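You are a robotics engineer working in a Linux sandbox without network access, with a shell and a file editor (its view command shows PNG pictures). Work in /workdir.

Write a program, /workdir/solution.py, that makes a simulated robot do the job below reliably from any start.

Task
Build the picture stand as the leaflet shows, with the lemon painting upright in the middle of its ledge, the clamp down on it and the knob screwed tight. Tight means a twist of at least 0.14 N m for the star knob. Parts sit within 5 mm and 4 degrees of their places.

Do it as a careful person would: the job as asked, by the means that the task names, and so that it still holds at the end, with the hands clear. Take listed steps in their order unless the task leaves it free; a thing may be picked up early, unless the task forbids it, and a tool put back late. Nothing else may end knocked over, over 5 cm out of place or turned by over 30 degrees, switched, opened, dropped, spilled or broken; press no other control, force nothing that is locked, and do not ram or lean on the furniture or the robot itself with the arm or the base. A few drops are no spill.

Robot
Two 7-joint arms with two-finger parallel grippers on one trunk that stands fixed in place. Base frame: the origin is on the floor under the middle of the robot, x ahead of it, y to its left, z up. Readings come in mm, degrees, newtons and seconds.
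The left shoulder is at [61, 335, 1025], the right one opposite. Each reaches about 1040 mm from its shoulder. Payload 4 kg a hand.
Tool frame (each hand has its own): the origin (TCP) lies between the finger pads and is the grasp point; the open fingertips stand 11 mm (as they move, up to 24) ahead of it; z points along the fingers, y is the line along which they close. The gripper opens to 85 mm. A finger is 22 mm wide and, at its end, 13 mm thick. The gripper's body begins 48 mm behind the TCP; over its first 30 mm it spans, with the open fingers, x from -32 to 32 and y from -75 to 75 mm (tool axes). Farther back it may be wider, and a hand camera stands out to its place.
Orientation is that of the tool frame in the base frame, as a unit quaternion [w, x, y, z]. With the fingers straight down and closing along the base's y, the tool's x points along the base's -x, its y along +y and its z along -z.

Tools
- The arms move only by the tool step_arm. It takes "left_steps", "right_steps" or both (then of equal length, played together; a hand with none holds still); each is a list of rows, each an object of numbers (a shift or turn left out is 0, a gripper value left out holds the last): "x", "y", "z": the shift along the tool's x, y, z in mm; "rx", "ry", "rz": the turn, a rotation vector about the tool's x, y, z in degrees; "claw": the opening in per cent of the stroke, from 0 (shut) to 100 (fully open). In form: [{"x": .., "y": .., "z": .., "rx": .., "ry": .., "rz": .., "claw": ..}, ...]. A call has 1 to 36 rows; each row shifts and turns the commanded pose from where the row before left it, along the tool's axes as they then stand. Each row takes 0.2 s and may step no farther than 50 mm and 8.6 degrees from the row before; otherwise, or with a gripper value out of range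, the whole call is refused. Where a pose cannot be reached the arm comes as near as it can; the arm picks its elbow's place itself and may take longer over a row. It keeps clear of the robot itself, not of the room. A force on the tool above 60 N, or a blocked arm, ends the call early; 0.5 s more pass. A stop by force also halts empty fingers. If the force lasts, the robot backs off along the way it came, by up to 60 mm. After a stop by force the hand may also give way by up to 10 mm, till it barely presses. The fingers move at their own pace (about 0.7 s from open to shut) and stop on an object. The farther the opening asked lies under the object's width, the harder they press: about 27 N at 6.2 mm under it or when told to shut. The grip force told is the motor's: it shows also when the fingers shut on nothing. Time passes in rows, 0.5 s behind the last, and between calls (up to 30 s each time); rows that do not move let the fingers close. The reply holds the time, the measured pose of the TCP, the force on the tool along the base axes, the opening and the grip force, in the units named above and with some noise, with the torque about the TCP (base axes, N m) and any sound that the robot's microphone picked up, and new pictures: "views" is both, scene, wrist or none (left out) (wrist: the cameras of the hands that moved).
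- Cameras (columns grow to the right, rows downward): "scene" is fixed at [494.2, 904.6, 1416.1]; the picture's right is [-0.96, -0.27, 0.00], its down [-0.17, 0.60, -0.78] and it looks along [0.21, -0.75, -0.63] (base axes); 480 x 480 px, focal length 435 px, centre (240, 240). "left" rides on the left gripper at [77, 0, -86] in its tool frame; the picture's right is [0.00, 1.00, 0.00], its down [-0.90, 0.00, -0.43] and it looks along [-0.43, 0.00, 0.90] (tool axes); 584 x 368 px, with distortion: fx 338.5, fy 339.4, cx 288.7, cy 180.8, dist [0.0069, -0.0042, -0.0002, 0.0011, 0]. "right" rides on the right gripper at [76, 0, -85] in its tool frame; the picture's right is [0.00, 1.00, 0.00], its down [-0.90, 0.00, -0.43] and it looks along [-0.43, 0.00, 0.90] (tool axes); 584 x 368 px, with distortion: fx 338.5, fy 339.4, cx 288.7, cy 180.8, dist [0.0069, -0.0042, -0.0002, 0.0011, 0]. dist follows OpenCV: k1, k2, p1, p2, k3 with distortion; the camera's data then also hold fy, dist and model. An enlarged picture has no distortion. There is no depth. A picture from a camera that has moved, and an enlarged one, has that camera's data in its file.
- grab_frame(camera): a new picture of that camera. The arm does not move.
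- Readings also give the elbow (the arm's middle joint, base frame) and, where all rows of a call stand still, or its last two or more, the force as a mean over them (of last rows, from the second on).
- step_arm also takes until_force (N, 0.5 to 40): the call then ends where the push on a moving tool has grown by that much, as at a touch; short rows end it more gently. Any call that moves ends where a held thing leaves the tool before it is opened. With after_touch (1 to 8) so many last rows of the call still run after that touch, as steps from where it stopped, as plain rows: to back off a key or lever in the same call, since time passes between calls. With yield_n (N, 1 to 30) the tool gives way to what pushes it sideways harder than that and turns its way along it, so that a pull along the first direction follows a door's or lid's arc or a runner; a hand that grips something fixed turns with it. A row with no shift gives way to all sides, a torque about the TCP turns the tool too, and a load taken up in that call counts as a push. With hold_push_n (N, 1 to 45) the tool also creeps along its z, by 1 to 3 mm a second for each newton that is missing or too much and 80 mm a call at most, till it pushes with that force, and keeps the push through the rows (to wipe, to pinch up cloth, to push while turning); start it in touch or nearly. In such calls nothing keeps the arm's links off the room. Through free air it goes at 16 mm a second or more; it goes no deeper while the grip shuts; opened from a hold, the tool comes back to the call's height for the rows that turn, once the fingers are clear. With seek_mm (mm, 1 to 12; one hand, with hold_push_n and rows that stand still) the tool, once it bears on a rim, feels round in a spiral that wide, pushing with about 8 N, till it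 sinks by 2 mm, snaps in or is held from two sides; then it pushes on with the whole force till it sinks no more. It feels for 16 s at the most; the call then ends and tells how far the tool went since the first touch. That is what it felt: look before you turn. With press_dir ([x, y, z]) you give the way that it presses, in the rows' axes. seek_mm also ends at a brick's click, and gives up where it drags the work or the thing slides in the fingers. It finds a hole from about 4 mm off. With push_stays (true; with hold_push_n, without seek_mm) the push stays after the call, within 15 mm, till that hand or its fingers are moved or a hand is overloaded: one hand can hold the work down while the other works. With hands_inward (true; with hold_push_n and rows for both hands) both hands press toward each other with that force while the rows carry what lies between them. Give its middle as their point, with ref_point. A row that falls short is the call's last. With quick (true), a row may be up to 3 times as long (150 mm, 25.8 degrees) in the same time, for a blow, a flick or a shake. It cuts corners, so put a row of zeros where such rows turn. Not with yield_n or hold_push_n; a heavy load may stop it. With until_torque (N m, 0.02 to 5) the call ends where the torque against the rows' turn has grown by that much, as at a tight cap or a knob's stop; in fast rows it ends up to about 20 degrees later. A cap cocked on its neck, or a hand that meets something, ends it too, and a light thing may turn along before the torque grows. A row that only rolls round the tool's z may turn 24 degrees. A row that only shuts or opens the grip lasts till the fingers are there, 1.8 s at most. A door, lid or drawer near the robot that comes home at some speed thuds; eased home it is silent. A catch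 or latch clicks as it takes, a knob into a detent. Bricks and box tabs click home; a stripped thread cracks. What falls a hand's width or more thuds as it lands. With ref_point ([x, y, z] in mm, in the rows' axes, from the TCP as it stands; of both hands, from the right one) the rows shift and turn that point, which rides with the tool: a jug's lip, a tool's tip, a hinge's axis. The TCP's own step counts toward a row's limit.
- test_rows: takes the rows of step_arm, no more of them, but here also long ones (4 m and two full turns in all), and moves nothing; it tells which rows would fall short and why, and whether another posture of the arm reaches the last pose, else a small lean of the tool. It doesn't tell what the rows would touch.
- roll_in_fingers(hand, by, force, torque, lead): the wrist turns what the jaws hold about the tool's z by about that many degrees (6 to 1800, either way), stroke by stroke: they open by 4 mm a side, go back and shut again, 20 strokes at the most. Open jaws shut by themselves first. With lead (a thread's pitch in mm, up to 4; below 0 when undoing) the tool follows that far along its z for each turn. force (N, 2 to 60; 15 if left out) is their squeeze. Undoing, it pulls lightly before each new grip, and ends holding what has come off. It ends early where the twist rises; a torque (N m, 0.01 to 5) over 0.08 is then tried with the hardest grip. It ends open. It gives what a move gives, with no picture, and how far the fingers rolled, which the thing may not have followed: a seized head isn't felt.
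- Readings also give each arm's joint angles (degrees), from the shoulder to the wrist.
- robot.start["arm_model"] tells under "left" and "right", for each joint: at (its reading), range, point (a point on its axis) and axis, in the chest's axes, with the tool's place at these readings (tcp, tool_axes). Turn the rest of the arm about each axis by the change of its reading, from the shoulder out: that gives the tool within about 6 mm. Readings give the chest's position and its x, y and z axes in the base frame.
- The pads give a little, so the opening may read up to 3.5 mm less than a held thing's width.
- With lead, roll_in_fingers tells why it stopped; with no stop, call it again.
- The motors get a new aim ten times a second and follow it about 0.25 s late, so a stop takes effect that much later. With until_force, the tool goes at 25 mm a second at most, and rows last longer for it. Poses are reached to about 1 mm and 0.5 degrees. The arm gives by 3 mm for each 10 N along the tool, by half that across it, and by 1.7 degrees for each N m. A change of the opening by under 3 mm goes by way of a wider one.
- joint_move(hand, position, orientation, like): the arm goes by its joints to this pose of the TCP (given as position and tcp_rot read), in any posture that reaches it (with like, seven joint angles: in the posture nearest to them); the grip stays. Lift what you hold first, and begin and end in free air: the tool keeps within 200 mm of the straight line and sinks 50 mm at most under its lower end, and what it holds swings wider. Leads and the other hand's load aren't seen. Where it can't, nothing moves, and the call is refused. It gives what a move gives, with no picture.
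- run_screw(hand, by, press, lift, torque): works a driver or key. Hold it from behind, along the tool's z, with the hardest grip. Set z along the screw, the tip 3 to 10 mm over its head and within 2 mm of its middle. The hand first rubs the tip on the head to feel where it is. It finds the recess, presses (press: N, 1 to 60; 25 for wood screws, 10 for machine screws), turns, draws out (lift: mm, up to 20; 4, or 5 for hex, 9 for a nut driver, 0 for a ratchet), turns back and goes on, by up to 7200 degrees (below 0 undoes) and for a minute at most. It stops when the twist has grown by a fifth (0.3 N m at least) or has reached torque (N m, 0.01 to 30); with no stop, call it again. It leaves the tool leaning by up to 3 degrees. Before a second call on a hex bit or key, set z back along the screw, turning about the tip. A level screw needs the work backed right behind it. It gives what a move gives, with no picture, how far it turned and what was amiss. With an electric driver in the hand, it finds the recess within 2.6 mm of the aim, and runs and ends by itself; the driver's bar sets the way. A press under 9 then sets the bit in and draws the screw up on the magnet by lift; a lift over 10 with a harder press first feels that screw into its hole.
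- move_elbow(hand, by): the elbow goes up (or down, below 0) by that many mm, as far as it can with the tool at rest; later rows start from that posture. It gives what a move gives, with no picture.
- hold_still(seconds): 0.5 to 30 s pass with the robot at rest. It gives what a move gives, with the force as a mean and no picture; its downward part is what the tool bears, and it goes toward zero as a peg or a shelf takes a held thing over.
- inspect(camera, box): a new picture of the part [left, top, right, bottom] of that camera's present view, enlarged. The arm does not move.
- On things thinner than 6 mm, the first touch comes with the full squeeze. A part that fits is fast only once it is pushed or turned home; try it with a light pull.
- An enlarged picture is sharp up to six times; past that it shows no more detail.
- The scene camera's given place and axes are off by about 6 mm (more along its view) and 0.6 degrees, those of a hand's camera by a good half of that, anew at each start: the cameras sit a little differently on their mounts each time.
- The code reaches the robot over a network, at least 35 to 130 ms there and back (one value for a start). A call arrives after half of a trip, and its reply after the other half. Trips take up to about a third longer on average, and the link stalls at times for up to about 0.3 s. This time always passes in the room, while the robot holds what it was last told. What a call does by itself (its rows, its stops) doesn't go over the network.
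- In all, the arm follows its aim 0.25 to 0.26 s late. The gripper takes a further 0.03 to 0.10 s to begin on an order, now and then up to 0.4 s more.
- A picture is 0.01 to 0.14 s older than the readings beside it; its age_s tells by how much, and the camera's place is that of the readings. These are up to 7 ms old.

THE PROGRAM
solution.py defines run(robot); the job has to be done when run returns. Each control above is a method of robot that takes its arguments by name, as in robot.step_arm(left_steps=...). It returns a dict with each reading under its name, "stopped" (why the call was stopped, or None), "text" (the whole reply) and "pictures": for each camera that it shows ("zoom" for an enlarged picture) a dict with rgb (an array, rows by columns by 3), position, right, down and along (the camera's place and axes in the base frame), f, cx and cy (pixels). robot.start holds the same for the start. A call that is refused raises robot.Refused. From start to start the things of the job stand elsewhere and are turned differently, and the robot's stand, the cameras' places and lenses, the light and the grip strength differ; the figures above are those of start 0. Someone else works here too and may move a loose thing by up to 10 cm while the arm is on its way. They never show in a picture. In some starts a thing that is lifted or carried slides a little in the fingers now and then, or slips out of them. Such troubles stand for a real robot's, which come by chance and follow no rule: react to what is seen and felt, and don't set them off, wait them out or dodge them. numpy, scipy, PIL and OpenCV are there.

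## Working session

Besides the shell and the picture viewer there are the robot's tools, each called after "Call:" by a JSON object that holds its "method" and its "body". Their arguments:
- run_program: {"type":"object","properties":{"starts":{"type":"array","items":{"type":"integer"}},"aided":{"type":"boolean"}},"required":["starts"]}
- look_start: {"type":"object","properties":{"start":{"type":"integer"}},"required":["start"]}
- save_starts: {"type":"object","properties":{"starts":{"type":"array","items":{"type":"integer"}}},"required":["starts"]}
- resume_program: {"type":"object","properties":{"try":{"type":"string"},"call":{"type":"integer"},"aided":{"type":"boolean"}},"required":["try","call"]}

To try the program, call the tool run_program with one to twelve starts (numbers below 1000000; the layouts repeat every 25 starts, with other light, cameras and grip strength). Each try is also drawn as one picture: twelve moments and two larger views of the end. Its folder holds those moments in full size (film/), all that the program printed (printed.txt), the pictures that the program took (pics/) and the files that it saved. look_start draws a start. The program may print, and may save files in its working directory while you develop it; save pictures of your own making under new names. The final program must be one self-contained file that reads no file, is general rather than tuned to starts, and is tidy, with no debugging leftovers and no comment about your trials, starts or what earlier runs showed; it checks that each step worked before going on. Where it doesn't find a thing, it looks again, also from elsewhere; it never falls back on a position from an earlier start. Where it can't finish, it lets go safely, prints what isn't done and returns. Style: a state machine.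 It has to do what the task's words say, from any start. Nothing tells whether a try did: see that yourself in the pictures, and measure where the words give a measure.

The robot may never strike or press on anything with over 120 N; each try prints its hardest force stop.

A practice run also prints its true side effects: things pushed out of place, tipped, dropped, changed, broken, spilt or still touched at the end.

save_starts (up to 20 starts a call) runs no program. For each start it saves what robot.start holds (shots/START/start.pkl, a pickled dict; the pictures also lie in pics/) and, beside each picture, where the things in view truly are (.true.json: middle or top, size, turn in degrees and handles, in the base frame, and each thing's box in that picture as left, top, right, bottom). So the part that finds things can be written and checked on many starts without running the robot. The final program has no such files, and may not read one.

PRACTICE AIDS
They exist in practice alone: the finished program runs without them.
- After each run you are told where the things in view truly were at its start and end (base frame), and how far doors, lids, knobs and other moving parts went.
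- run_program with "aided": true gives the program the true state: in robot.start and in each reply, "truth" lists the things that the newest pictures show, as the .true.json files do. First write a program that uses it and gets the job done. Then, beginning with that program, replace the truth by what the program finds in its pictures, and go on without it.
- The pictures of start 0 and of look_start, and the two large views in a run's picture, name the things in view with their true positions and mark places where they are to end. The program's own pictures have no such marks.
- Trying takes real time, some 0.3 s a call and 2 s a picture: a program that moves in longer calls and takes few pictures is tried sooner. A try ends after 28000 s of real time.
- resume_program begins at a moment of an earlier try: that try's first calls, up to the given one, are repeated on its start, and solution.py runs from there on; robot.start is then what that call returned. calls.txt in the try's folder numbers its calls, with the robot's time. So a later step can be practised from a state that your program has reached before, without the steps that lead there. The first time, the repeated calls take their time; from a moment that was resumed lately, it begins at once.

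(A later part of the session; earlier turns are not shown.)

```bash
cd /workdir; ls dev; wc -l dev/*.py; cat final.sh; cat build.sh; cat dev/o_main.py
```

```text
PATIENCE
RESUME
SCENE_drop.txt
SCENE_knob.txt
a_geom.py
b_kin.py
c_boxes.py
cal7.pkl
d_plan.py
e_arm.py
f_pic.py
g_shape.py
h_parts.py
i_fit.py
j_find.py
k_cell.py
l_grasp.py
lib0.py
m_eyes.py
n_hands.py
o_main.py
off.py
t_collect.py
t_exp1.py
t_exp2.py
t_exp3.py
t_exp4.py
t_exp5.py
t_survey.py
y_dev.py
z_run.py
    91 dev/a_geom.py
    97 dev/b_kin.py
   135 dev/c_boxes.py
   201 dev/d_plan.py
   173 dev/e_arm.py
   150 dev/f_pic.py
    97 dev/g_shape.py
   268 dev/h_parts.py
   150 dev/i_fit.py
   347 dev/j_find.py
   193 dev/k_cell.py
   549 dev/l_grasp.py
    41 dev/lib0.py
   212 dev/m_eyes.py
   464 dev/n_hands.py
   222 dev/o_main.py
    81 dev/off.py
    69 dev/t_collect.py
    51 dev/t_exp1.py
    17 dev/t_exp2.py
    16 dev/t_exp3.py
    25 dev/t_exp4.py
    18 dev/t_exp5.py
    15 dev/t_survey.py
    86 dev/y_dev.py
     5 dev/z_run.py
  3773 total
#!/bin/bash
cd /workdir; ./build.sh abcdefghijklmno z_run.py >/dev/null; grep -v '# DEV$' solution.py > /tmp/f.py; cp /tmp/f.py solution.py
python3 -c "import ast;ast.parse(open('/workdir/solution.py').read())"; python3 -m pyflakes solution.py 2>&1 | head; wc -l solution.py; grep -n "dev_\|DEV\|open(" solution.py; awk 'length>120' solution.py | cut -c1-60
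#!/bin/bash
# usage: build.sh letters [extra files]
cd /workdir/dev; L=$1; shift
cat $(for ((i=0;i<${#L};i++)); do ls ${L:$i:1}_*.py; done) "$@" > ../solution.py
python3 -c "import ast;ast.parse(open('/workdir/solution.py').read())"; wc -l ../solution.py
# -------------------------------------------------------- the state machine

PATIENCE = 16
MOVES_PER_PART = 9


class Builder:
    """Each state does one step of the job, checks it and returns the next state."""

    def __init__(self, robot):
        self.cell = Cell(robot)
        self.parts = self.cell.parts
        self.eyes, self.planner = Eyes(self.cell), Planner(self.cell)
        self.hands = Hands(self.cell, self.eyes)
        self.site = self.plan = None
        self.awkward, self.doubted, self.troubles = [], [], []
        self.tight, self.moves = False, Counter()

    def work(self, state):
        while state:
            dev_state(self, state)  # DEV
            try:
                state = state()
            except Exception as trouble:
                print(f"Trouble: {trouble}")
                dev_trouble(trouble)  # DEV
                self.troubles.append(trouble)
                state = self.recover if len(self.troubles) < PATIENCE else self.give_up

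    def next_part(self):
        return next((self.parts[name] for name in ORDER if not self.parts[name].fitted), None)

    def base_is_astray(self):
        """Whether the base, with nothing in it yet, stands away from its site."""
        return not self.parts["mast"].fitted and not close_to(self.parts["base"].pose, self.site, 10.0, 4.0)

    def adopt(self, plan):
        """Takes up a plan, unless there is none or its part has been moved too often."""
        if plan is None or self.moves[plan.part.name] >= MOVES_PER_PART:
            return False
        self.plan = plan
        self.moves[plan.part.name] += 1
        return True

    def survey(self):
        pictures = self.eyes.survey(float(bool(self.troubles)))
        self.eyes.learn_room(pictures)
        self.eyes.find(pictures)
        return self.search

    def search(self):
        """Looks for what is missing: on the stand, round where it was, then all over the table."""
        eyes, room, base, part = self.eyes, self.cell.room, self.parts["base"], self.next_part()
        room.clutter = max(room.clutter, 60.0 * bool(eyes.missing()))
        if part in eyes.missing() and part.upset and part.name in SETTLING and base.pose is not None:
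            if part.last_seen is not None and np.linalg.norm((part.last_seen - base.pose[:3, 3])[:2]) < 130.0:
                eyes.find_on_stand(part, eyes.look_at_stand())
        for part in eyes.missing():
            if part.pose is None and part.last_seen is not None:
                pictures = eyes.look_about(part.last_seen)
                eyes.review(pictures)
                eyes.find(pictures, part.last_seen)
        for variety in (0.5, 1.0, 1.0):
            if eyes.missing():
                pictures = eyes.survey(variety)
                eyes.review(pictures)
                for part in eyes.missing():
                    part.upset = True
                eyes.find(pictures)
        if any(part.name != "block" for part in eyes.missing()):
            print("Cannot find the " + " and the ".join(part.name for part in eyes.missing()))
            return self.give_up
        room.clutter = 0.0
        if self.plan and self.plan.arm.load:
            return self.choose_way
        return self.choose_site if self.site is None else self.choose_move

    def choose_site(self):
        self.site, self.awkward = self.planner.choose_site()
        return self.choose_move

    def choose_move(self):
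        base, planner, part = self.parts["base"], self.planner, self.next_part()
        if part is None:
            if not self.tight:
                return self.tighten
            return self.finish if close_to(self.cell.drawn, np.eye(4), 45.0, 27.5) else self.push_back
        if part.stuck:
            plan = planner.fitting_on(part)
        elif self.awkward:
            plan = planner.relay(self.awkward[-1], self.site)
            if plan is None:
                self.awkward.pop()
                return self.choose_move
        elif self.base_is_astray():
            if gap(base.shape.boxes.at(self.site[None]), planner.standing(base))[0] < 3.0:
                self.site = None
                raise Trouble("the place for the stand is not free")
            plan = planner.setting_base(self.site)
        else:
            plan = planner.fitting(part, part.pose) or planner.relay(part, base.pose)
        if not self.adopt(plan):
            return self.look_again
        if part.stuck:
            return self.take_again
        return {"draw": self.draw_near, "rake": self.rake}.get(plan.purpose, self.take)

    def look_again(self):
        """With no way to go on: measures the part anew, once, in case it isn't quite where it was thought to be."""
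        part = self.next_part()
        print(f"No way to go on with the {part.name}")
        if part in self.doubted:
            return self.give_up
        self.doubted.append(part)
        self.cell.lose(part)
        return self.search

    def draw_near(self):
        self.hands.draw_near(self.plan)
        return self.choose_move

    def rake(self):
        self.plan.part.shunned.append(self.plan.grasp)
        self.hands.rake(self.plan)
        return self.search

    def take(self):
        self.hands.take(self.plan)
        return self.carry

    def take_again(self):
        self.hands.grasp(self.plan)
        self.hands.watch_over(self.plan)
        return self.insert

    def choose_way(self):
        plan = self.plan
        if plan.fits and self.base_is_astray():
            plan.purpose, plan.way = "lay", way_down(plan.take_path[2] @ inv(plan.grasp))
        ways = self.planner.ways_in(plan.part) if plan.fits else self.planner.ways_down(plan, self.site)
        return self.carry if self.planner.onward(plan, ways) else self.put_back

    def carry(self):
        self.hands.bring(self.plan)
        if not self.plan.fits:
            return self.set_down
        return self.start_thread if self.plan.part.name == "knob" else self.insert

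    def set_down(self):
        if over_the_block(self.plan.part, self.plan.way[-1], self.parts["block"]):
            self.hands.set_in_block(self.plan)
        else:
            self.hands.set_down(self.plan)
        if self.plan.part in self.awkward:
            self.awkward.remove(self.plan.part)
        return self.search

    def put_back(self):
        self.hands.put_back(self.plan)
        return self.search

    def insert(self):
        self.hands.insert(self.plan)
        self.hands.let_go(self.plan)
        self.hands.check_seat(self.plan.part)
        return self.choose_move

    def start_thread(self):
        self.hands.start_thread(self.plan)
        self.hands.leave_in_thread(self.plan)
        return self.tighten

    def tighten(self):
        self.hands.tighten(self.plan)
        self.tight = True
        return self.choose_move

    def push_back(self):
        if not self.adopt(self.planner.pushing_back(self.parts["rest"])):
            print("Not done: the painting's rest is not back at its place")
            return self.finish
        self.hands.push_back(self.plan)
        return self.choose_move

    def recover(self):
        if self.cell.arms[0].table_colour is None:
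            return self.survey
        trouble, plan = self.troubles[-1], self.plan
        if plan:
            plan.part.shunned.append(plan.grasp)
            self.hands.back_out(plan)
        if isinstance(trouble, Moved):
            self.cell.lose(trouble.part)
        if plan and plan.arm.load and isinstance(trouble, BadHold):
            return self.put_back
        return self.search

    def finish(self):
        """Looks the stand over once more and takes the hands clear."""
        bodies = self.eyes.measure(self.eyes.look_at_stand())
        amiss = [part.name for part in (self.parts["painting"], self.parts["clamp"]) if bodies[part].seen > 150.0
                 and not (bodies[part].support > 0.3 and self.eyes.in_place(part, part.pose))]
        for arm in self.cell.arms:
            self.cell.park(arm)
        print("Not seen at its place: " + ", ".join(amiss) if amiss else "The stand is built and the knob is tight")
        return None

    def give_up(self):
        """Lays down what is held, takes the hands clear and tells what is left to do."""
        plan, steps = self.plan, []
        if plan:
            steps = [partial(self.hands.back_out, plan), lambda: plan.arm.load and self.hands.put_back(plan)]
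        for step in steps + [partial(self.cell.park, arm) for arm in self.cell.arms]:
            try:
                step()
            except Exception as trouble:
                print(f"Trouble: {trouble}")
        left = [f"fitting the {name}" for name in ORDER if not self.parts[name].fitted]
        print("Not done: " + ", ".join(left + ["tightening the knob"] * (not self.tight) or ["the last check"]))
        return None
```

```bash
cd /workdir; cat dev/n_hands.py
```

```text
# ------------------------------------------------------------ handling parts

NUDGES = ((0.0, 0.0), (0.0, 0.0), (0.0, -0.9), (0.0, 0.9), (0.9, 0.0), (-0.9, 0.0))
LIGHT_PUSH = 2.5
ON_THE_MAST = ("ledge", "rail", "clamp")
TENON_TOP = 18.0
ROLLING_HAND = Boxes.of([(-60, 60, -60, 60, -160, -100)], 45.0)
THREAD = 10.3
TORQUE = 0.35
FINGERS_OFF_CLAMP = 27.5


class Hands:
    """Takes parts, lays them down and fits them."""

    def __init__(self, cell, eyes):
        self.cell, self.eyes, self.parts = cell, eyes, cell.parts

    def make_way(self, arm, track):
        """Parks the other arm if it stands near the track."""
        other, sweep = self.cell.rig.other(arm), swept(arm, track)
        if gap(other.boxes().at(np.eye(4)[None]), sweep, 60.0)[0] < 60.0:
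            self.cell.park(other, sweep)

    def check_grip(self, plan):
        if not plan.width - 4.5 < plan.arm.opening < plan.width + 4.5:
            raise BadHold(f"the fingers stand at {plan.arm.opening:.0f} mm on the {plan.part.name}")

    def approach(self, plan):
        """Brings the open fingers round the part; returns the rest of the tool's path."""
        arm, part, planned = plan.arm, plan.part, plan.part.pose
        self.make_way(arm, plan.take_track)
        self.cell.travel(arm, plan.take_track[0])
        arm.grip(plan.opening)
        arm.way_out = [arm.pose]
        for k in (1, 2):
            self.still_there(part, arm)
            path = part.pose @ inv(planned) @ plan.take_path
            if arm.line(path[k], pace=4.0, rest=2, until_force=6.0):
                self.cell.lose(part)
                raise Trouble(f"the fingers met something on their way to the {part.name}")
        self.still_there(part, arm)
        path = part.pose @ inv(planned) @ plan.take_path[2:]
        if difference(arm.pose, path[0])[0] > 0.8:
            arm.line(path[0], pace=2.0, until_force=6.0)
        return path[1:]

    def still_there(self, part, arm):
        if not self.eyes.confirm(part, [self.cell.picture(arm)]):
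            self.cell.lose(part)
            raise Trouble(f"the {part.name} is no longer where it was")

    def grasp(self, plan):
        """Closes the fingers on the part; returns the rest of the tool's path."""
        arm, part = plan.arm, plan.part
        path = self.approach(plan)
        arm.grip(0.0)
        self.check_grip(plan)
        arm.load, part.hold, part.stuck = part, inv(plan.grasp), False
        return path

    def take(self, plan):
        arm, path = plan.arm, self.grasp(plan)
        arm.way_out = list(path)
        if arm.line(path[0], pace=4.0, until_force=16.0) or arm.line(path[1], pace=8.0):
            raise Trouble(f"the {plan.part.name} did not come up")
        arm.way_out = []
        self.check_grip(plan)

    def draw_near(self, plan):
        """Slides the painting in its rest to where it can be lifted out upright."""
        arm, painting, rest = plan.arm, plan.part, self.parts["rest"]
        planned = painting.pose
        path = self.approach(plan)
        path[2:] = stood_up(painting.pose) @ inv(painting.pose) @ path[2:]
        goal, self.cell.touched = stood_up(painting.pose) @ inv(planned) @ plan.way[-1], rest_under(painting.pose)

        def go(poses, opening):
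            stopped = arm.line(*poses, pace=3.0, until_force=10.0)
            arm.way_out = [arm.pose @ shift(z=-55.0)]
            if stopped:
                self.cell.lose(painting)
                raise Trouble("the painting's rest does not slide")
            arm.grip(opening)

        go(path[:1], plan.width + 26.0)
        go(path[1:2], plan.width + 13.0)
        go(path[2:3], 0.0)
        self.check_grip(plan)
        go(raised(path[3:8], 0.7), plan.width + 13.0)
        go(path[8:9], plan.width + 26.0)
        go(path[9:10], plan.opening)
        arm.line(*path[10:], pace=4.0, until_force=8.0)
        arm.way_out, painting.pose, rest.pose = [], goal, rest_under(goal)
        self.still_there(painting, arm)
        self.cell.note_rest(rest_under(painting.pose))

    def rake(self, plan):
        """Draws the part nearer with the fingertips; it then has to be found anew."""
        arm, part = plan.arm, plan.part
        path = self.approach(plan)
        stopped = arm.line(*path[:-2], pace=3.0, until_force=10.0)
        part.pose = moved(part.pose, (arm.pose - path[0])[:3, 3])
        self.cell.lose(part, upset=part.name != "base")
        clear = moved(arm.pose, 5.0 * unit((path[0] - path[-3])[:3, 3]))
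        arm.way_out = [clear @ shift(z=-60.0)]
        if arm.line(clear, *arm.way_out, pace=4.0, until_force=8.0) or stopped:
            raise Trouble(f"the {part.name} does not slide freely")
        arm.way_out = []

    def push_back(self, plan):
        """Pushes the empty rest toward its place and looks where it has got to."""
        arm, rest, path = plan.arm, plan.part, plan.take_path
        self.make_way(arm, plan.take_track)
        self.cell.travel(arm, plan.take_track[0])
        arm.grip(0.0)
        stopped = arm.line(path[2], pace=4.0, until_force=5.0) or arm.line(*path[3:-2], pace=2.5, until_force=8.0)
        arm.line(arm.pose @ shift(z=-60.0), pace=8.0)
        arm.grip(60.0)
        pictures, step = [self.cell.picture(arm)], inv(rest.pose) @ plan.way[-1]
        guesses = [rest.pose @ shift(y=a * step[1, 3]) @ turn(EZ, b * heading(step))
                   for a, b in itertools.product((0.0, 0.4, 0.7, 1.0, 1.3), (0.0, 0.5, 0.8, 1.1, 1.4, 1.7))]
        body = max((refit(rest, T, pictures, self.cell.things(rest), 9.0) for T in guesses),
                   key=lambda body: body.support + body.weakest)
        dev_confirm(self.eyes, rest, body, pictures)  # DEV
        self.cell.touched = rest.pose
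        self.cell.note_rest(body.pose if borne_out(body) else plan.way[-1])
        if stopped:
            raise Trouble("the painting's rest cannot be pushed back")

    def let_go(self, plan):
        """Opens the fingers and draws them back."""
        arm, part = plan.arm, plan.part
        part.pose, part.hold, arm.load = arm.pose @ part.hold, None, None
        arm.way_out = [arm.pose @ shift(z=-60.0)]
        arm.grip(plan.width + SLACK)
        if arm.line(arm.pose @ shift(z=-25.0), pace=4.0, until_force=6.0) or arm.line(*arm.way_out, pace=10.0):
            raise Trouble(f"the fingers caught on something when leaving the {part.name}")
        arm.way_out = []

    def back_out(self, plan):
        """After a trouble: notes a part that has left the fingers, and takes the hand into free air."""
        arm, part = plan.arm, plan.part
        arm.wait(1.0)
        if arm.load and arm.opening < plan.width - 4.5:
            part.pose, arm.load = arm.pose @ part.hold, None
            self.cell.lose(part, upset=True)
            arm.way_out = [arm.pose @ shift(z=-60.0)] if arm.way_out else []
        if arm.way_out and not arm.load and arm.opening < plan.opening - 3.0:
            arm.grip(plan.opening)
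        way, arm.way_out, arm.aim = arm.way_out, [], arm.pose
        if way:
            arm.line(*way, pace=4.0, until_force=15.0)

    def sights(self, plan):
        """The points that the other hand's camera should have in view while the part is put in place."""
        part = plan.part
        if not plan.fits:
            return np.concatenate([part.shape.boxes.at(T).corners() for T in (plan.way[0], plan.way[-1])])
        sides = np.array(list(itertools.product((-1, 1), (-1, 1), (0, 1)))) * (32.0, 22.0, 25.0)
        return np.concatenate([apply(self.aim_of(part, h), sides) for h in (2.0, part.entry + 8.0)]
                              + [self.joint_points(part, part.entry / 2)])

    def sweep(self, plan):
        """The room that the arm takes up while it puts the part in place."""
        groups = [swept(plan.arm, plan.put_track, plan.width + SLACK)]
        if plan.fits and plan.part.name == "knob":
            groups.append(ROLLING_HAND.at(plan.way[-1] @ plan.grasp))
        return Boxes.join(groups)

    def watch_over(self, plan):
        """Takes the other hand's camera to where it sees the part being put in place; tells whether it could."""
        across = (plan.way[-1] @ plan.grasp)[:3, 1]
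        if plan.fits and plan.part.name == "knob":
            across = self.parts["base"].pose[:3, 0]
        return self.eyes.watch(self.cell.rig.other(plan.arm), self.sights(plan),
                               lambda direction: 1.0 - abs(direction @ across), self.sweep(plan))

    def bring(self, plan):
        """Brings the held part to the start of its way, with the other hand's camera watching."""
        arm, eye = plan.arm, self.cell.rig.other(plan.arm)
        watching = self.watch_over(plan) and eye.pose[:3, 3].tolist()
        if not watching:
            self.make_way(arm, plan.put_track)
        elif plan.fits:
            self.eyes.measure([self.cell.picture(eye)])
        self.cell.travel(arm, plan.put_track[0])
        self.check_grip(plan)
        if not watching or np.linalg.norm(eye.pose[:3, 3] - watching) > 20.0:
            self.watch_over(plan)

    def set_down(self, plan):
        arm, part, place = plan.arm, plan.part, plan.way[-1]
        part.hold = self.eyes.rough_hold(arm, arm.pose, [self.cell.picture(a) for a in self.cell.arms])
        self.check_slide(plan)
        tool, arm.way_out = place @ inv(part.hold), [arm.pose]
        arm.settle(raised(tool, LIFT - 5.0))
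        stopped = arm.line(raised(tool, 6.0), pace=4.0, until_force=5.0)
        if stopped or not arm.line(raised(tool, -5.0), pace=1.0, until_force=3.0):
            raise Trouble(f"the {part.name} did not come down on the table")
        self.check_grip(plan)
        self.let_go(plan)
        part.pose = place
        if not self.eyes.confirm(part, [self.cell.picture(a) for a in self.cell.arms]):
            self.cell.lose(part, upset=True)

    def set_in_block(self, plan):
        """Stands the knob in the hole of its block."""
        arm, knob, block, eye = plan.arm, plan.part, self.parts["block"], self.cell.rig.other(plan.arm)

        def tool_at(*place):
            aim = block.pose @ IN_BLOCK @ shift(*place)
            return aim @ turn(EZ, heading(inv(aim) @ arm.pose @ knob.hold)) @ inv(knob.hold)

        def look():
            points = apply(block.pose, list(itertools.product((-35.0, 35.0), (-35.0, 35.0), (0.0, 70.0))))
            pictures = [self.cell.picture(arm), self.cell.picture(eye), self.cell.picture(eye, points)]
            self.eyes.measure(pictures, arm, holder=block)

        look()
        arm.way_out = [arm.pose]
        for x, y in NUDGES:
            arm.settle(tool_at(0.0, 0.0, STUD + 8.0))
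            look()
            arm.settle(tool_at(x, y, STUD + 3.0))
            arm.line(tool_at(x, y, 0.5), pace=0.5, until_force=2.5)
            self.check_grip(plan)
            height = (inv(block.pose @ IN_BLOCK) @ arm.pose @ knob.hold)[2, 3]
            print("    in block", round(height, 1), arm.force)  # DEV
            if height < 5.0:
                self.let_go(plan)
                return self.eyes.place(knob, knob.pose)
        raise Trouble("the knob does not go into its block")

    def put_back(self, plan):
        """Lowers the part, however it sits in the fingers, where it was taken from."""
        arm = plan.arm
        self.make_way(arm, plan.take_track)
        self.cell.travel(arm, plan.take_track[-1])
        arm.way_out = [arm.pose]
        arm.line(raised(arm.pose, -LIFT - 12.0), pace=2.0, until_force=4.0)
        self.let_go(plan)
        self.cell.lose(plan.part, upset=True)

    def check_slide(self, plan):
        distance, angle = difference(inv(plan.part.hold), plan.grasp)
        if distance > 9.0 or angle > 7.0:
            raise Trouble(f"the {plan.part.name} has slid in the fingers")

    def aim_of(self, part, height):
        """The pose that the part should have at a height over its seat, on the stand as last measured."""
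        beam, parts = self.parts["base"].pose @ BEAM, self.parts
        if part.name == "knob":
            return parts["clamp"].pose @ INSERT @ shift(z=height)
        if part.name == "painting":
            ledge = frame(parts["ledge"].pose[:3, 3], beam[:3, :3])
            yaw = heading(inv(beam) @ parts["ledge"].pose)
            return ledge @ turn(EZ, yaw) @ part.seat @ shift(0.0, -np.interp(height, (12, 30), (0.4, 4.0)), height)
        if part.name not in ON_THE_MAST:
            return beam @ part.seat @ shift(z=height)
        mast = parts["mast"].pose @ shift(z=MORTISE)
        mast = mast @ turn(EZ, -heading(inv(beam) @ mast))
        if part.name == "ledge":
            mast = between(beam, mast, np.interp(height, (170.0, 230.0), (0.0, 1.0)))
        aim = mast @ part.seat @ shift(z=height)
        if part.name == "rail" and height < 40.0:
            right, left = (apply(inv(aim) @ parts[name].pose, 181.0 * EZ) for name in ("right post", "left post"))
            yaw = np.degrees(np.arctan2(*(right - left)[1::-1]))
            aim = aim @ shift(*(right + left)[:2] / 2) @ turn(EZ, yaw)
        return aim

    def joint_points(self, part, height):
        """Points round the joint that the part meets next, when it is at that height."""
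        wide = part.name == "painting" or (part.name in ("ledge", "rail") and height < part.entry)
        x = 112.0 if wide else 34.0
        return apply(self.aim_of(part, height), list(itertools.product((-x, x), (-22.0, 22.0), (-35.0, 30.0))))

    def height_of(self, arm):
        part = arm.load
        return (inv(self.aim_of(part, 0.0)) @ arm.pose @ part.hold)[2, 3]

    def look_at_joint(self, plan, twice=False):
        """Measures the stand and the held part; twice, the other hand also looks from a second side."""
        arm, eye = plan.arm, self.cell.rig.other(plan.arm)
        points = self.joint_points(plan.part, self.height_of(arm))
        pictures = [self.cell.picture(arm), self.cell.picture(eye), self.cell.picture(eye, points)]
        first = unit(points.mean(0) - pictures[1].pose[:3, 3])
        if twice and self.eyes.watch(eye, points, lambda d: (d @ first) ** 2, self.sweep(plan)):
            pictures += [self.cell.picture(eye), self.cell.picture(eye, points)]
        self.eyes.measure(pictures, arm)

    def relabel(self, plan):
        """Names the held part's sides so that it ends at its seat, not at a twin of it."""
        part, tool = plan.part, plan.way[-1] @ plan.grasp
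        seat = self.parts["base"].pose @ BEAM @ part.seat
        twin = min(part.twins, key=lambda twin: difference(tool @ part.hold @ twin, seat)[1])
        part.hold, plan.grasp, plan.way = part.hold @ twin, inv(twin) @ plan.grasp, [T @ twin for T in plan.way]

    def tool_at(self, arm, height, x=0.0, y=0.0, yaw=0.0):
        """The tool pose that has the held part at a height over its seat, and a little off if so asked."""
        return self.aim_of(arm.load, height) @ shift(x, y) @ turn(EZ, yaw) @ inv(arm.load.hold)

    def lower(self, plan, height, pace, force):
        """Lowers the held part along its way; tells whether it got to that height unhindered."""
        arm, start = plan.arm, self.height_of(plan.arm)
        goals = [self.tool_at(arm, h) for h in np.linspace(start, height, int(abs(start - height) / 20.0) + 3)[1:]]
        stopped = arm.line(*goals, pace=pace, until_force=force)
        arm.take_up(self.aim_of(plan.part, 0.0)[:3, 2])
        self.check_grip(plan)
        print("    at", plan.part.name, round(self.height_of(arm), 1), bool(stopped), arm.force)  # DEV
        return not stopped

    def feel_in(self, plan, mouth):
        """Circles wider and wider under a light push till the part sinks past the mouth; tells whether it did."""
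        arm, angles = plan.arm, np.linspace(0.0, 2.0 * np.pi, 13)
        down = -arm.pose[:3, :3].T @ self.aim_of(plan.part, 0.0)[:3, 2]
        for radius in (0.8, 1.3, 1.8, 2.3, 2.8):
            height = self.height_of(arm)
            circle = [self.tool_at(arm, height, radius * np.cos(a), radius * np.sin(a), 0.3 * radius * np.sin(2.0 * a))
                      for a in angles + 4.0 * radius]
            arm.line(*circle, self.tool_at(arm, height), hold_push_n=LIGHT_PUSH, press_dir=down.tolist())
            self.check_grip(plan)
            print("    felt", radius, round(self.height_of(arm), 1), arm.force)  # DEV
            if self.height_of(arm) < mouth - 5.0:
                return True
        return False

    def pass_mouth(self, plan, mouth):
        """Takes the part from over the mouth of a joint into it, looking anew whenever it is held up."""
        arm, close_fit = plan.arm, mouth < 30.0 and plan.part.name != "painting"
        for attempt in range(4):
            arm.settle(self.tool_at(arm, mouth + 8.0))
            self.look_at_joint(plan, twice=close_fit or attempt > 0)
            self.check_slide(plan)
            arm.settle(self.tool_at(arm, mouth + 3.5))
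            if self.lower(plan, mouth - (7.0 if close_fit else 20.0), 0.5 if close_fit else 1.0, 3.5):
                return
            if self.feel_in(plan, mouth if close_fit else mouth - 13.0):
                return
            up = self.aim_of(plan.part, 0.0)[:3, 2]
            arm.line(moved(arm.pose, (mouth + 8.0 - self.height_of(arm)) * up), pace=2.0)
        raise Trouble(f"the {plan.part.name} does not go in")

    def insert(self, plan):
        """Lowers the held part through each of its joints to its seat."""
        arm, part = plan.arm, plan.part
        self.relabel(plan)
        self.look_at_joint(plan)
        self.check_slide(plan)
        arm.way_out = [self.tool_at(arm, part.entry + 9.0), self.tool_at(arm, part.entry + 32.0)]
        for mouth in [part.entry] + [TENON_TOP] * (part.name == "rail"):
            if self.height_of(arm) > mouth - 5.0:
                if mouth < part.entry:
                    self.slide_to(plan, mouth + 8.0)
                self.pass_mouth(plan, mouth)
        self.slide_to(plan, 0.0)

    def slide_to(self, plan, height):
        """Slides the part on down to a height; where it binds, it is lined up anew."""
        arm = plan.arm
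        for attempt in range(5):
            free = self.height_of(arm) < height + 8.0 or self.lower(plan, height + 4.0, 2.0, 6.0)
            if free or self.height_of(arm) < height + 9.0:
                self.lower(plan, height if height else -2.5, 0.7, 5.0)
            felt = self.height_of(arm) - height
            if height and felt < 3.0:
                return
            self.look_at_joint(plan)
            seen = self.height_of(arm) - height
            if min(seen, (felt + seen) / 2) < 2.0 + 0.6 * attempt:
                return
            self.check_slide(plan)
            arm.line(self.tool_at(arm, self.height_of(arm) + 2.0), pace=1.0, until_force=6.0)
        raise Trouble(f"the {plan.part.name} does not go home")

    def on_axis(self, arm, height, roll=0.0):
        """The tool pose that holds the knob in line with the insert, rolled on from how it is now."""
        aim = self.aim_of(arm.load, height)
        return aim @ turn(EZ, heading(inv(aim) @ arm.pose @ arm.load.hold) - roll) @ inv(arm.load.hold)

    def start_thread(self, plan):
        """Sets the knob's stud into the insert and turns it till the thread holds it against a light pull."""
        arm = plan.arm
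        self.look_at_joint(plan)
        self.check_slide(plan)
        arm.way_out = [arm.pose]
        for x, y in NUDGES:
            arm.line(self.on_axis(arm, 14.0), pace=3.0, until_force=8.0)
            arm.line(*(self.on_axis(arm, 14.0, roll) for roll in np.linspace(0.0, -160.0 - arm.roll, 16)))
            arm.way_out = [arm.pose]
            for height in (8.0, 3.0):
                arm.settle(self.on_axis(arm, height))
                self.look_at_joint(plan)
            nudge = self.aim_of(arm.load, 0.0)[:3, :3] @ (x, y, 0.0)
            arm.settle(moved(self.on_axis(arm, 2.5), nudge))
            stopped = arm.line(moved(self.on_axis(arm, -4.0), nudge), pace=0.4, until_force=2.5)
            self.check_grip(plan)
            print("    touch", bool(stopped), round(self.height_of(arm), 1), arm.force)  # DEV
            if stopped and self.height_of(arm) > -2.5:
                continue
            for _ in range(2):
                arm.line(*(self.on_axis(arm, self.height_of(arm), roll) for roll in np.linspace(0.0, 160.0, 28)[1:]),
                         hold_push_n=3.0)
            print("    turned", round(self.height_of(arm), 1), arm.force)  # DEV
            held = arm.line(arm.pose @ shift(z=-5.0), pace=0.4, until_force=4.5)
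            self.look_at_joint(plan)
            print("    pull", bool(held), round(self.height_of(arm), 1), arm.force)  # DEV
            if self.height_of(arm) < -3.5:
                return
        raise Trouble("the knob's thread does not take")

    def knob_height(self, arm):
        """Looks how far the stud's tip stands over the mouth of the insert."""
        knob, eye = self.parts["knob"], self.cell.rig.other(arm)
        points = self.joint_points(knob, 0.0)
        pictures = [self.cell.picture(arm), self.cell.picture(eye), self.cell.picture(eye, points)]
        poses = [self.aim_of(knob, height) @ turn(EZ, roll) for height in (-6.0, -9.5) for roll in (0, 15, 30, 45)]
        bodies = [Body(knob.shape, T, Freedom(T, (1.5, 1.5, 3.0, 0.5, 0.5, 10.0))) for T in poses]
        for body in bodies:
            fit_bodies([body], pictures, self.cell.things(knob), 4.0)
        knob.pose = max(bodies, key=lambda body: body.support + body.weakest).pose
        if not borne_out(self.eyes.measure(pictures)[knob]):
            self.cell.lose(knob, upset=True)
            raise Trouble("the knob is not to be seen in the clamp")
        return (inv(self.aim_of(knob, 0.0)) @ knob.pose)[2, 3]

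    def leave_in_thread(self, plan):
        arm, knob = plan.arm, plan.part
        knob.pose, knob.hold, knob.fitted, arm.load = arm.pose @ knob.hold, None, True, None
        arm.way_out = [arm.pose @ shift(z=-60.0)]
        arm.grip(plan.width + SLACK)

    def tighten(self, plan):
        """Rolls the knob on in the fingers till it bears on the mast with the torque asked."""
        arm, knob = plan.arm, plan.part
        if not arm.way_out:
            self.watch_over(plan)
            self.cell.travel(arm, plan.put_track[-1])
        self.knob_height(arm)
        for _ in range(8):
            axis = self.aim_of(knob, FINGERS_OFF_CLAMP + fingertip(plan.width))
            star = apply(inv(axis) @ knob.pose, STAR[1] * EZ)
            tool = tool_frame(apply(axis, star * (1, 1, 0)), -axis[:3, 2], arm.pose[:3, 1])
            arm.way_out = [tool @ shift(z=-60.0)]
            if arm.line(tool, pace=3.0, until_force=6.0):
                raise Trouble("the fingers met something on their way to the knob")
            stopped = arm.rig.call("roll_in_fingers", hand=arm.name, by=900.0, force=15.0, torque=TORQUE, lead=0.1)
            arm.aim, arm.way_out = arm.pose, [arm.pose @ shift(z=-60.0)]
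            height = self.knob_height(arm)
            print("    height", round(height, 2), stopped)  # DEV
            if stopped and "torque" in stopped and height < 1.5 - THREAD:
                arm.line(*arm.way_out, pace=4.0, until_force=6.0)
                arm.way_out = []
                return
        raise Trouble("the knob does not come tight")

    def check_seat(self, part):
        """Looks whether the part that was just let go sits at its place."""
        part.pose, part.fitted = settled(part, self.parts["base"].pose)[0], True
        body = self.eyes.measure([self.cell.picture(arm) for arm in self.cell.arms], fresh=[part])[part]
        print("    seated", part.name, np.round(difference(part.pose, self.parts["base"].pose @ BEAM @ part.seat), 1))  # DEV
        if not (borne_out(body) and self.eyes.in_place(part, part.pose)):
            self.cell.lose(part, upset=True)
            raise Trouble(f"the {part.name} is not seen at its place")
```

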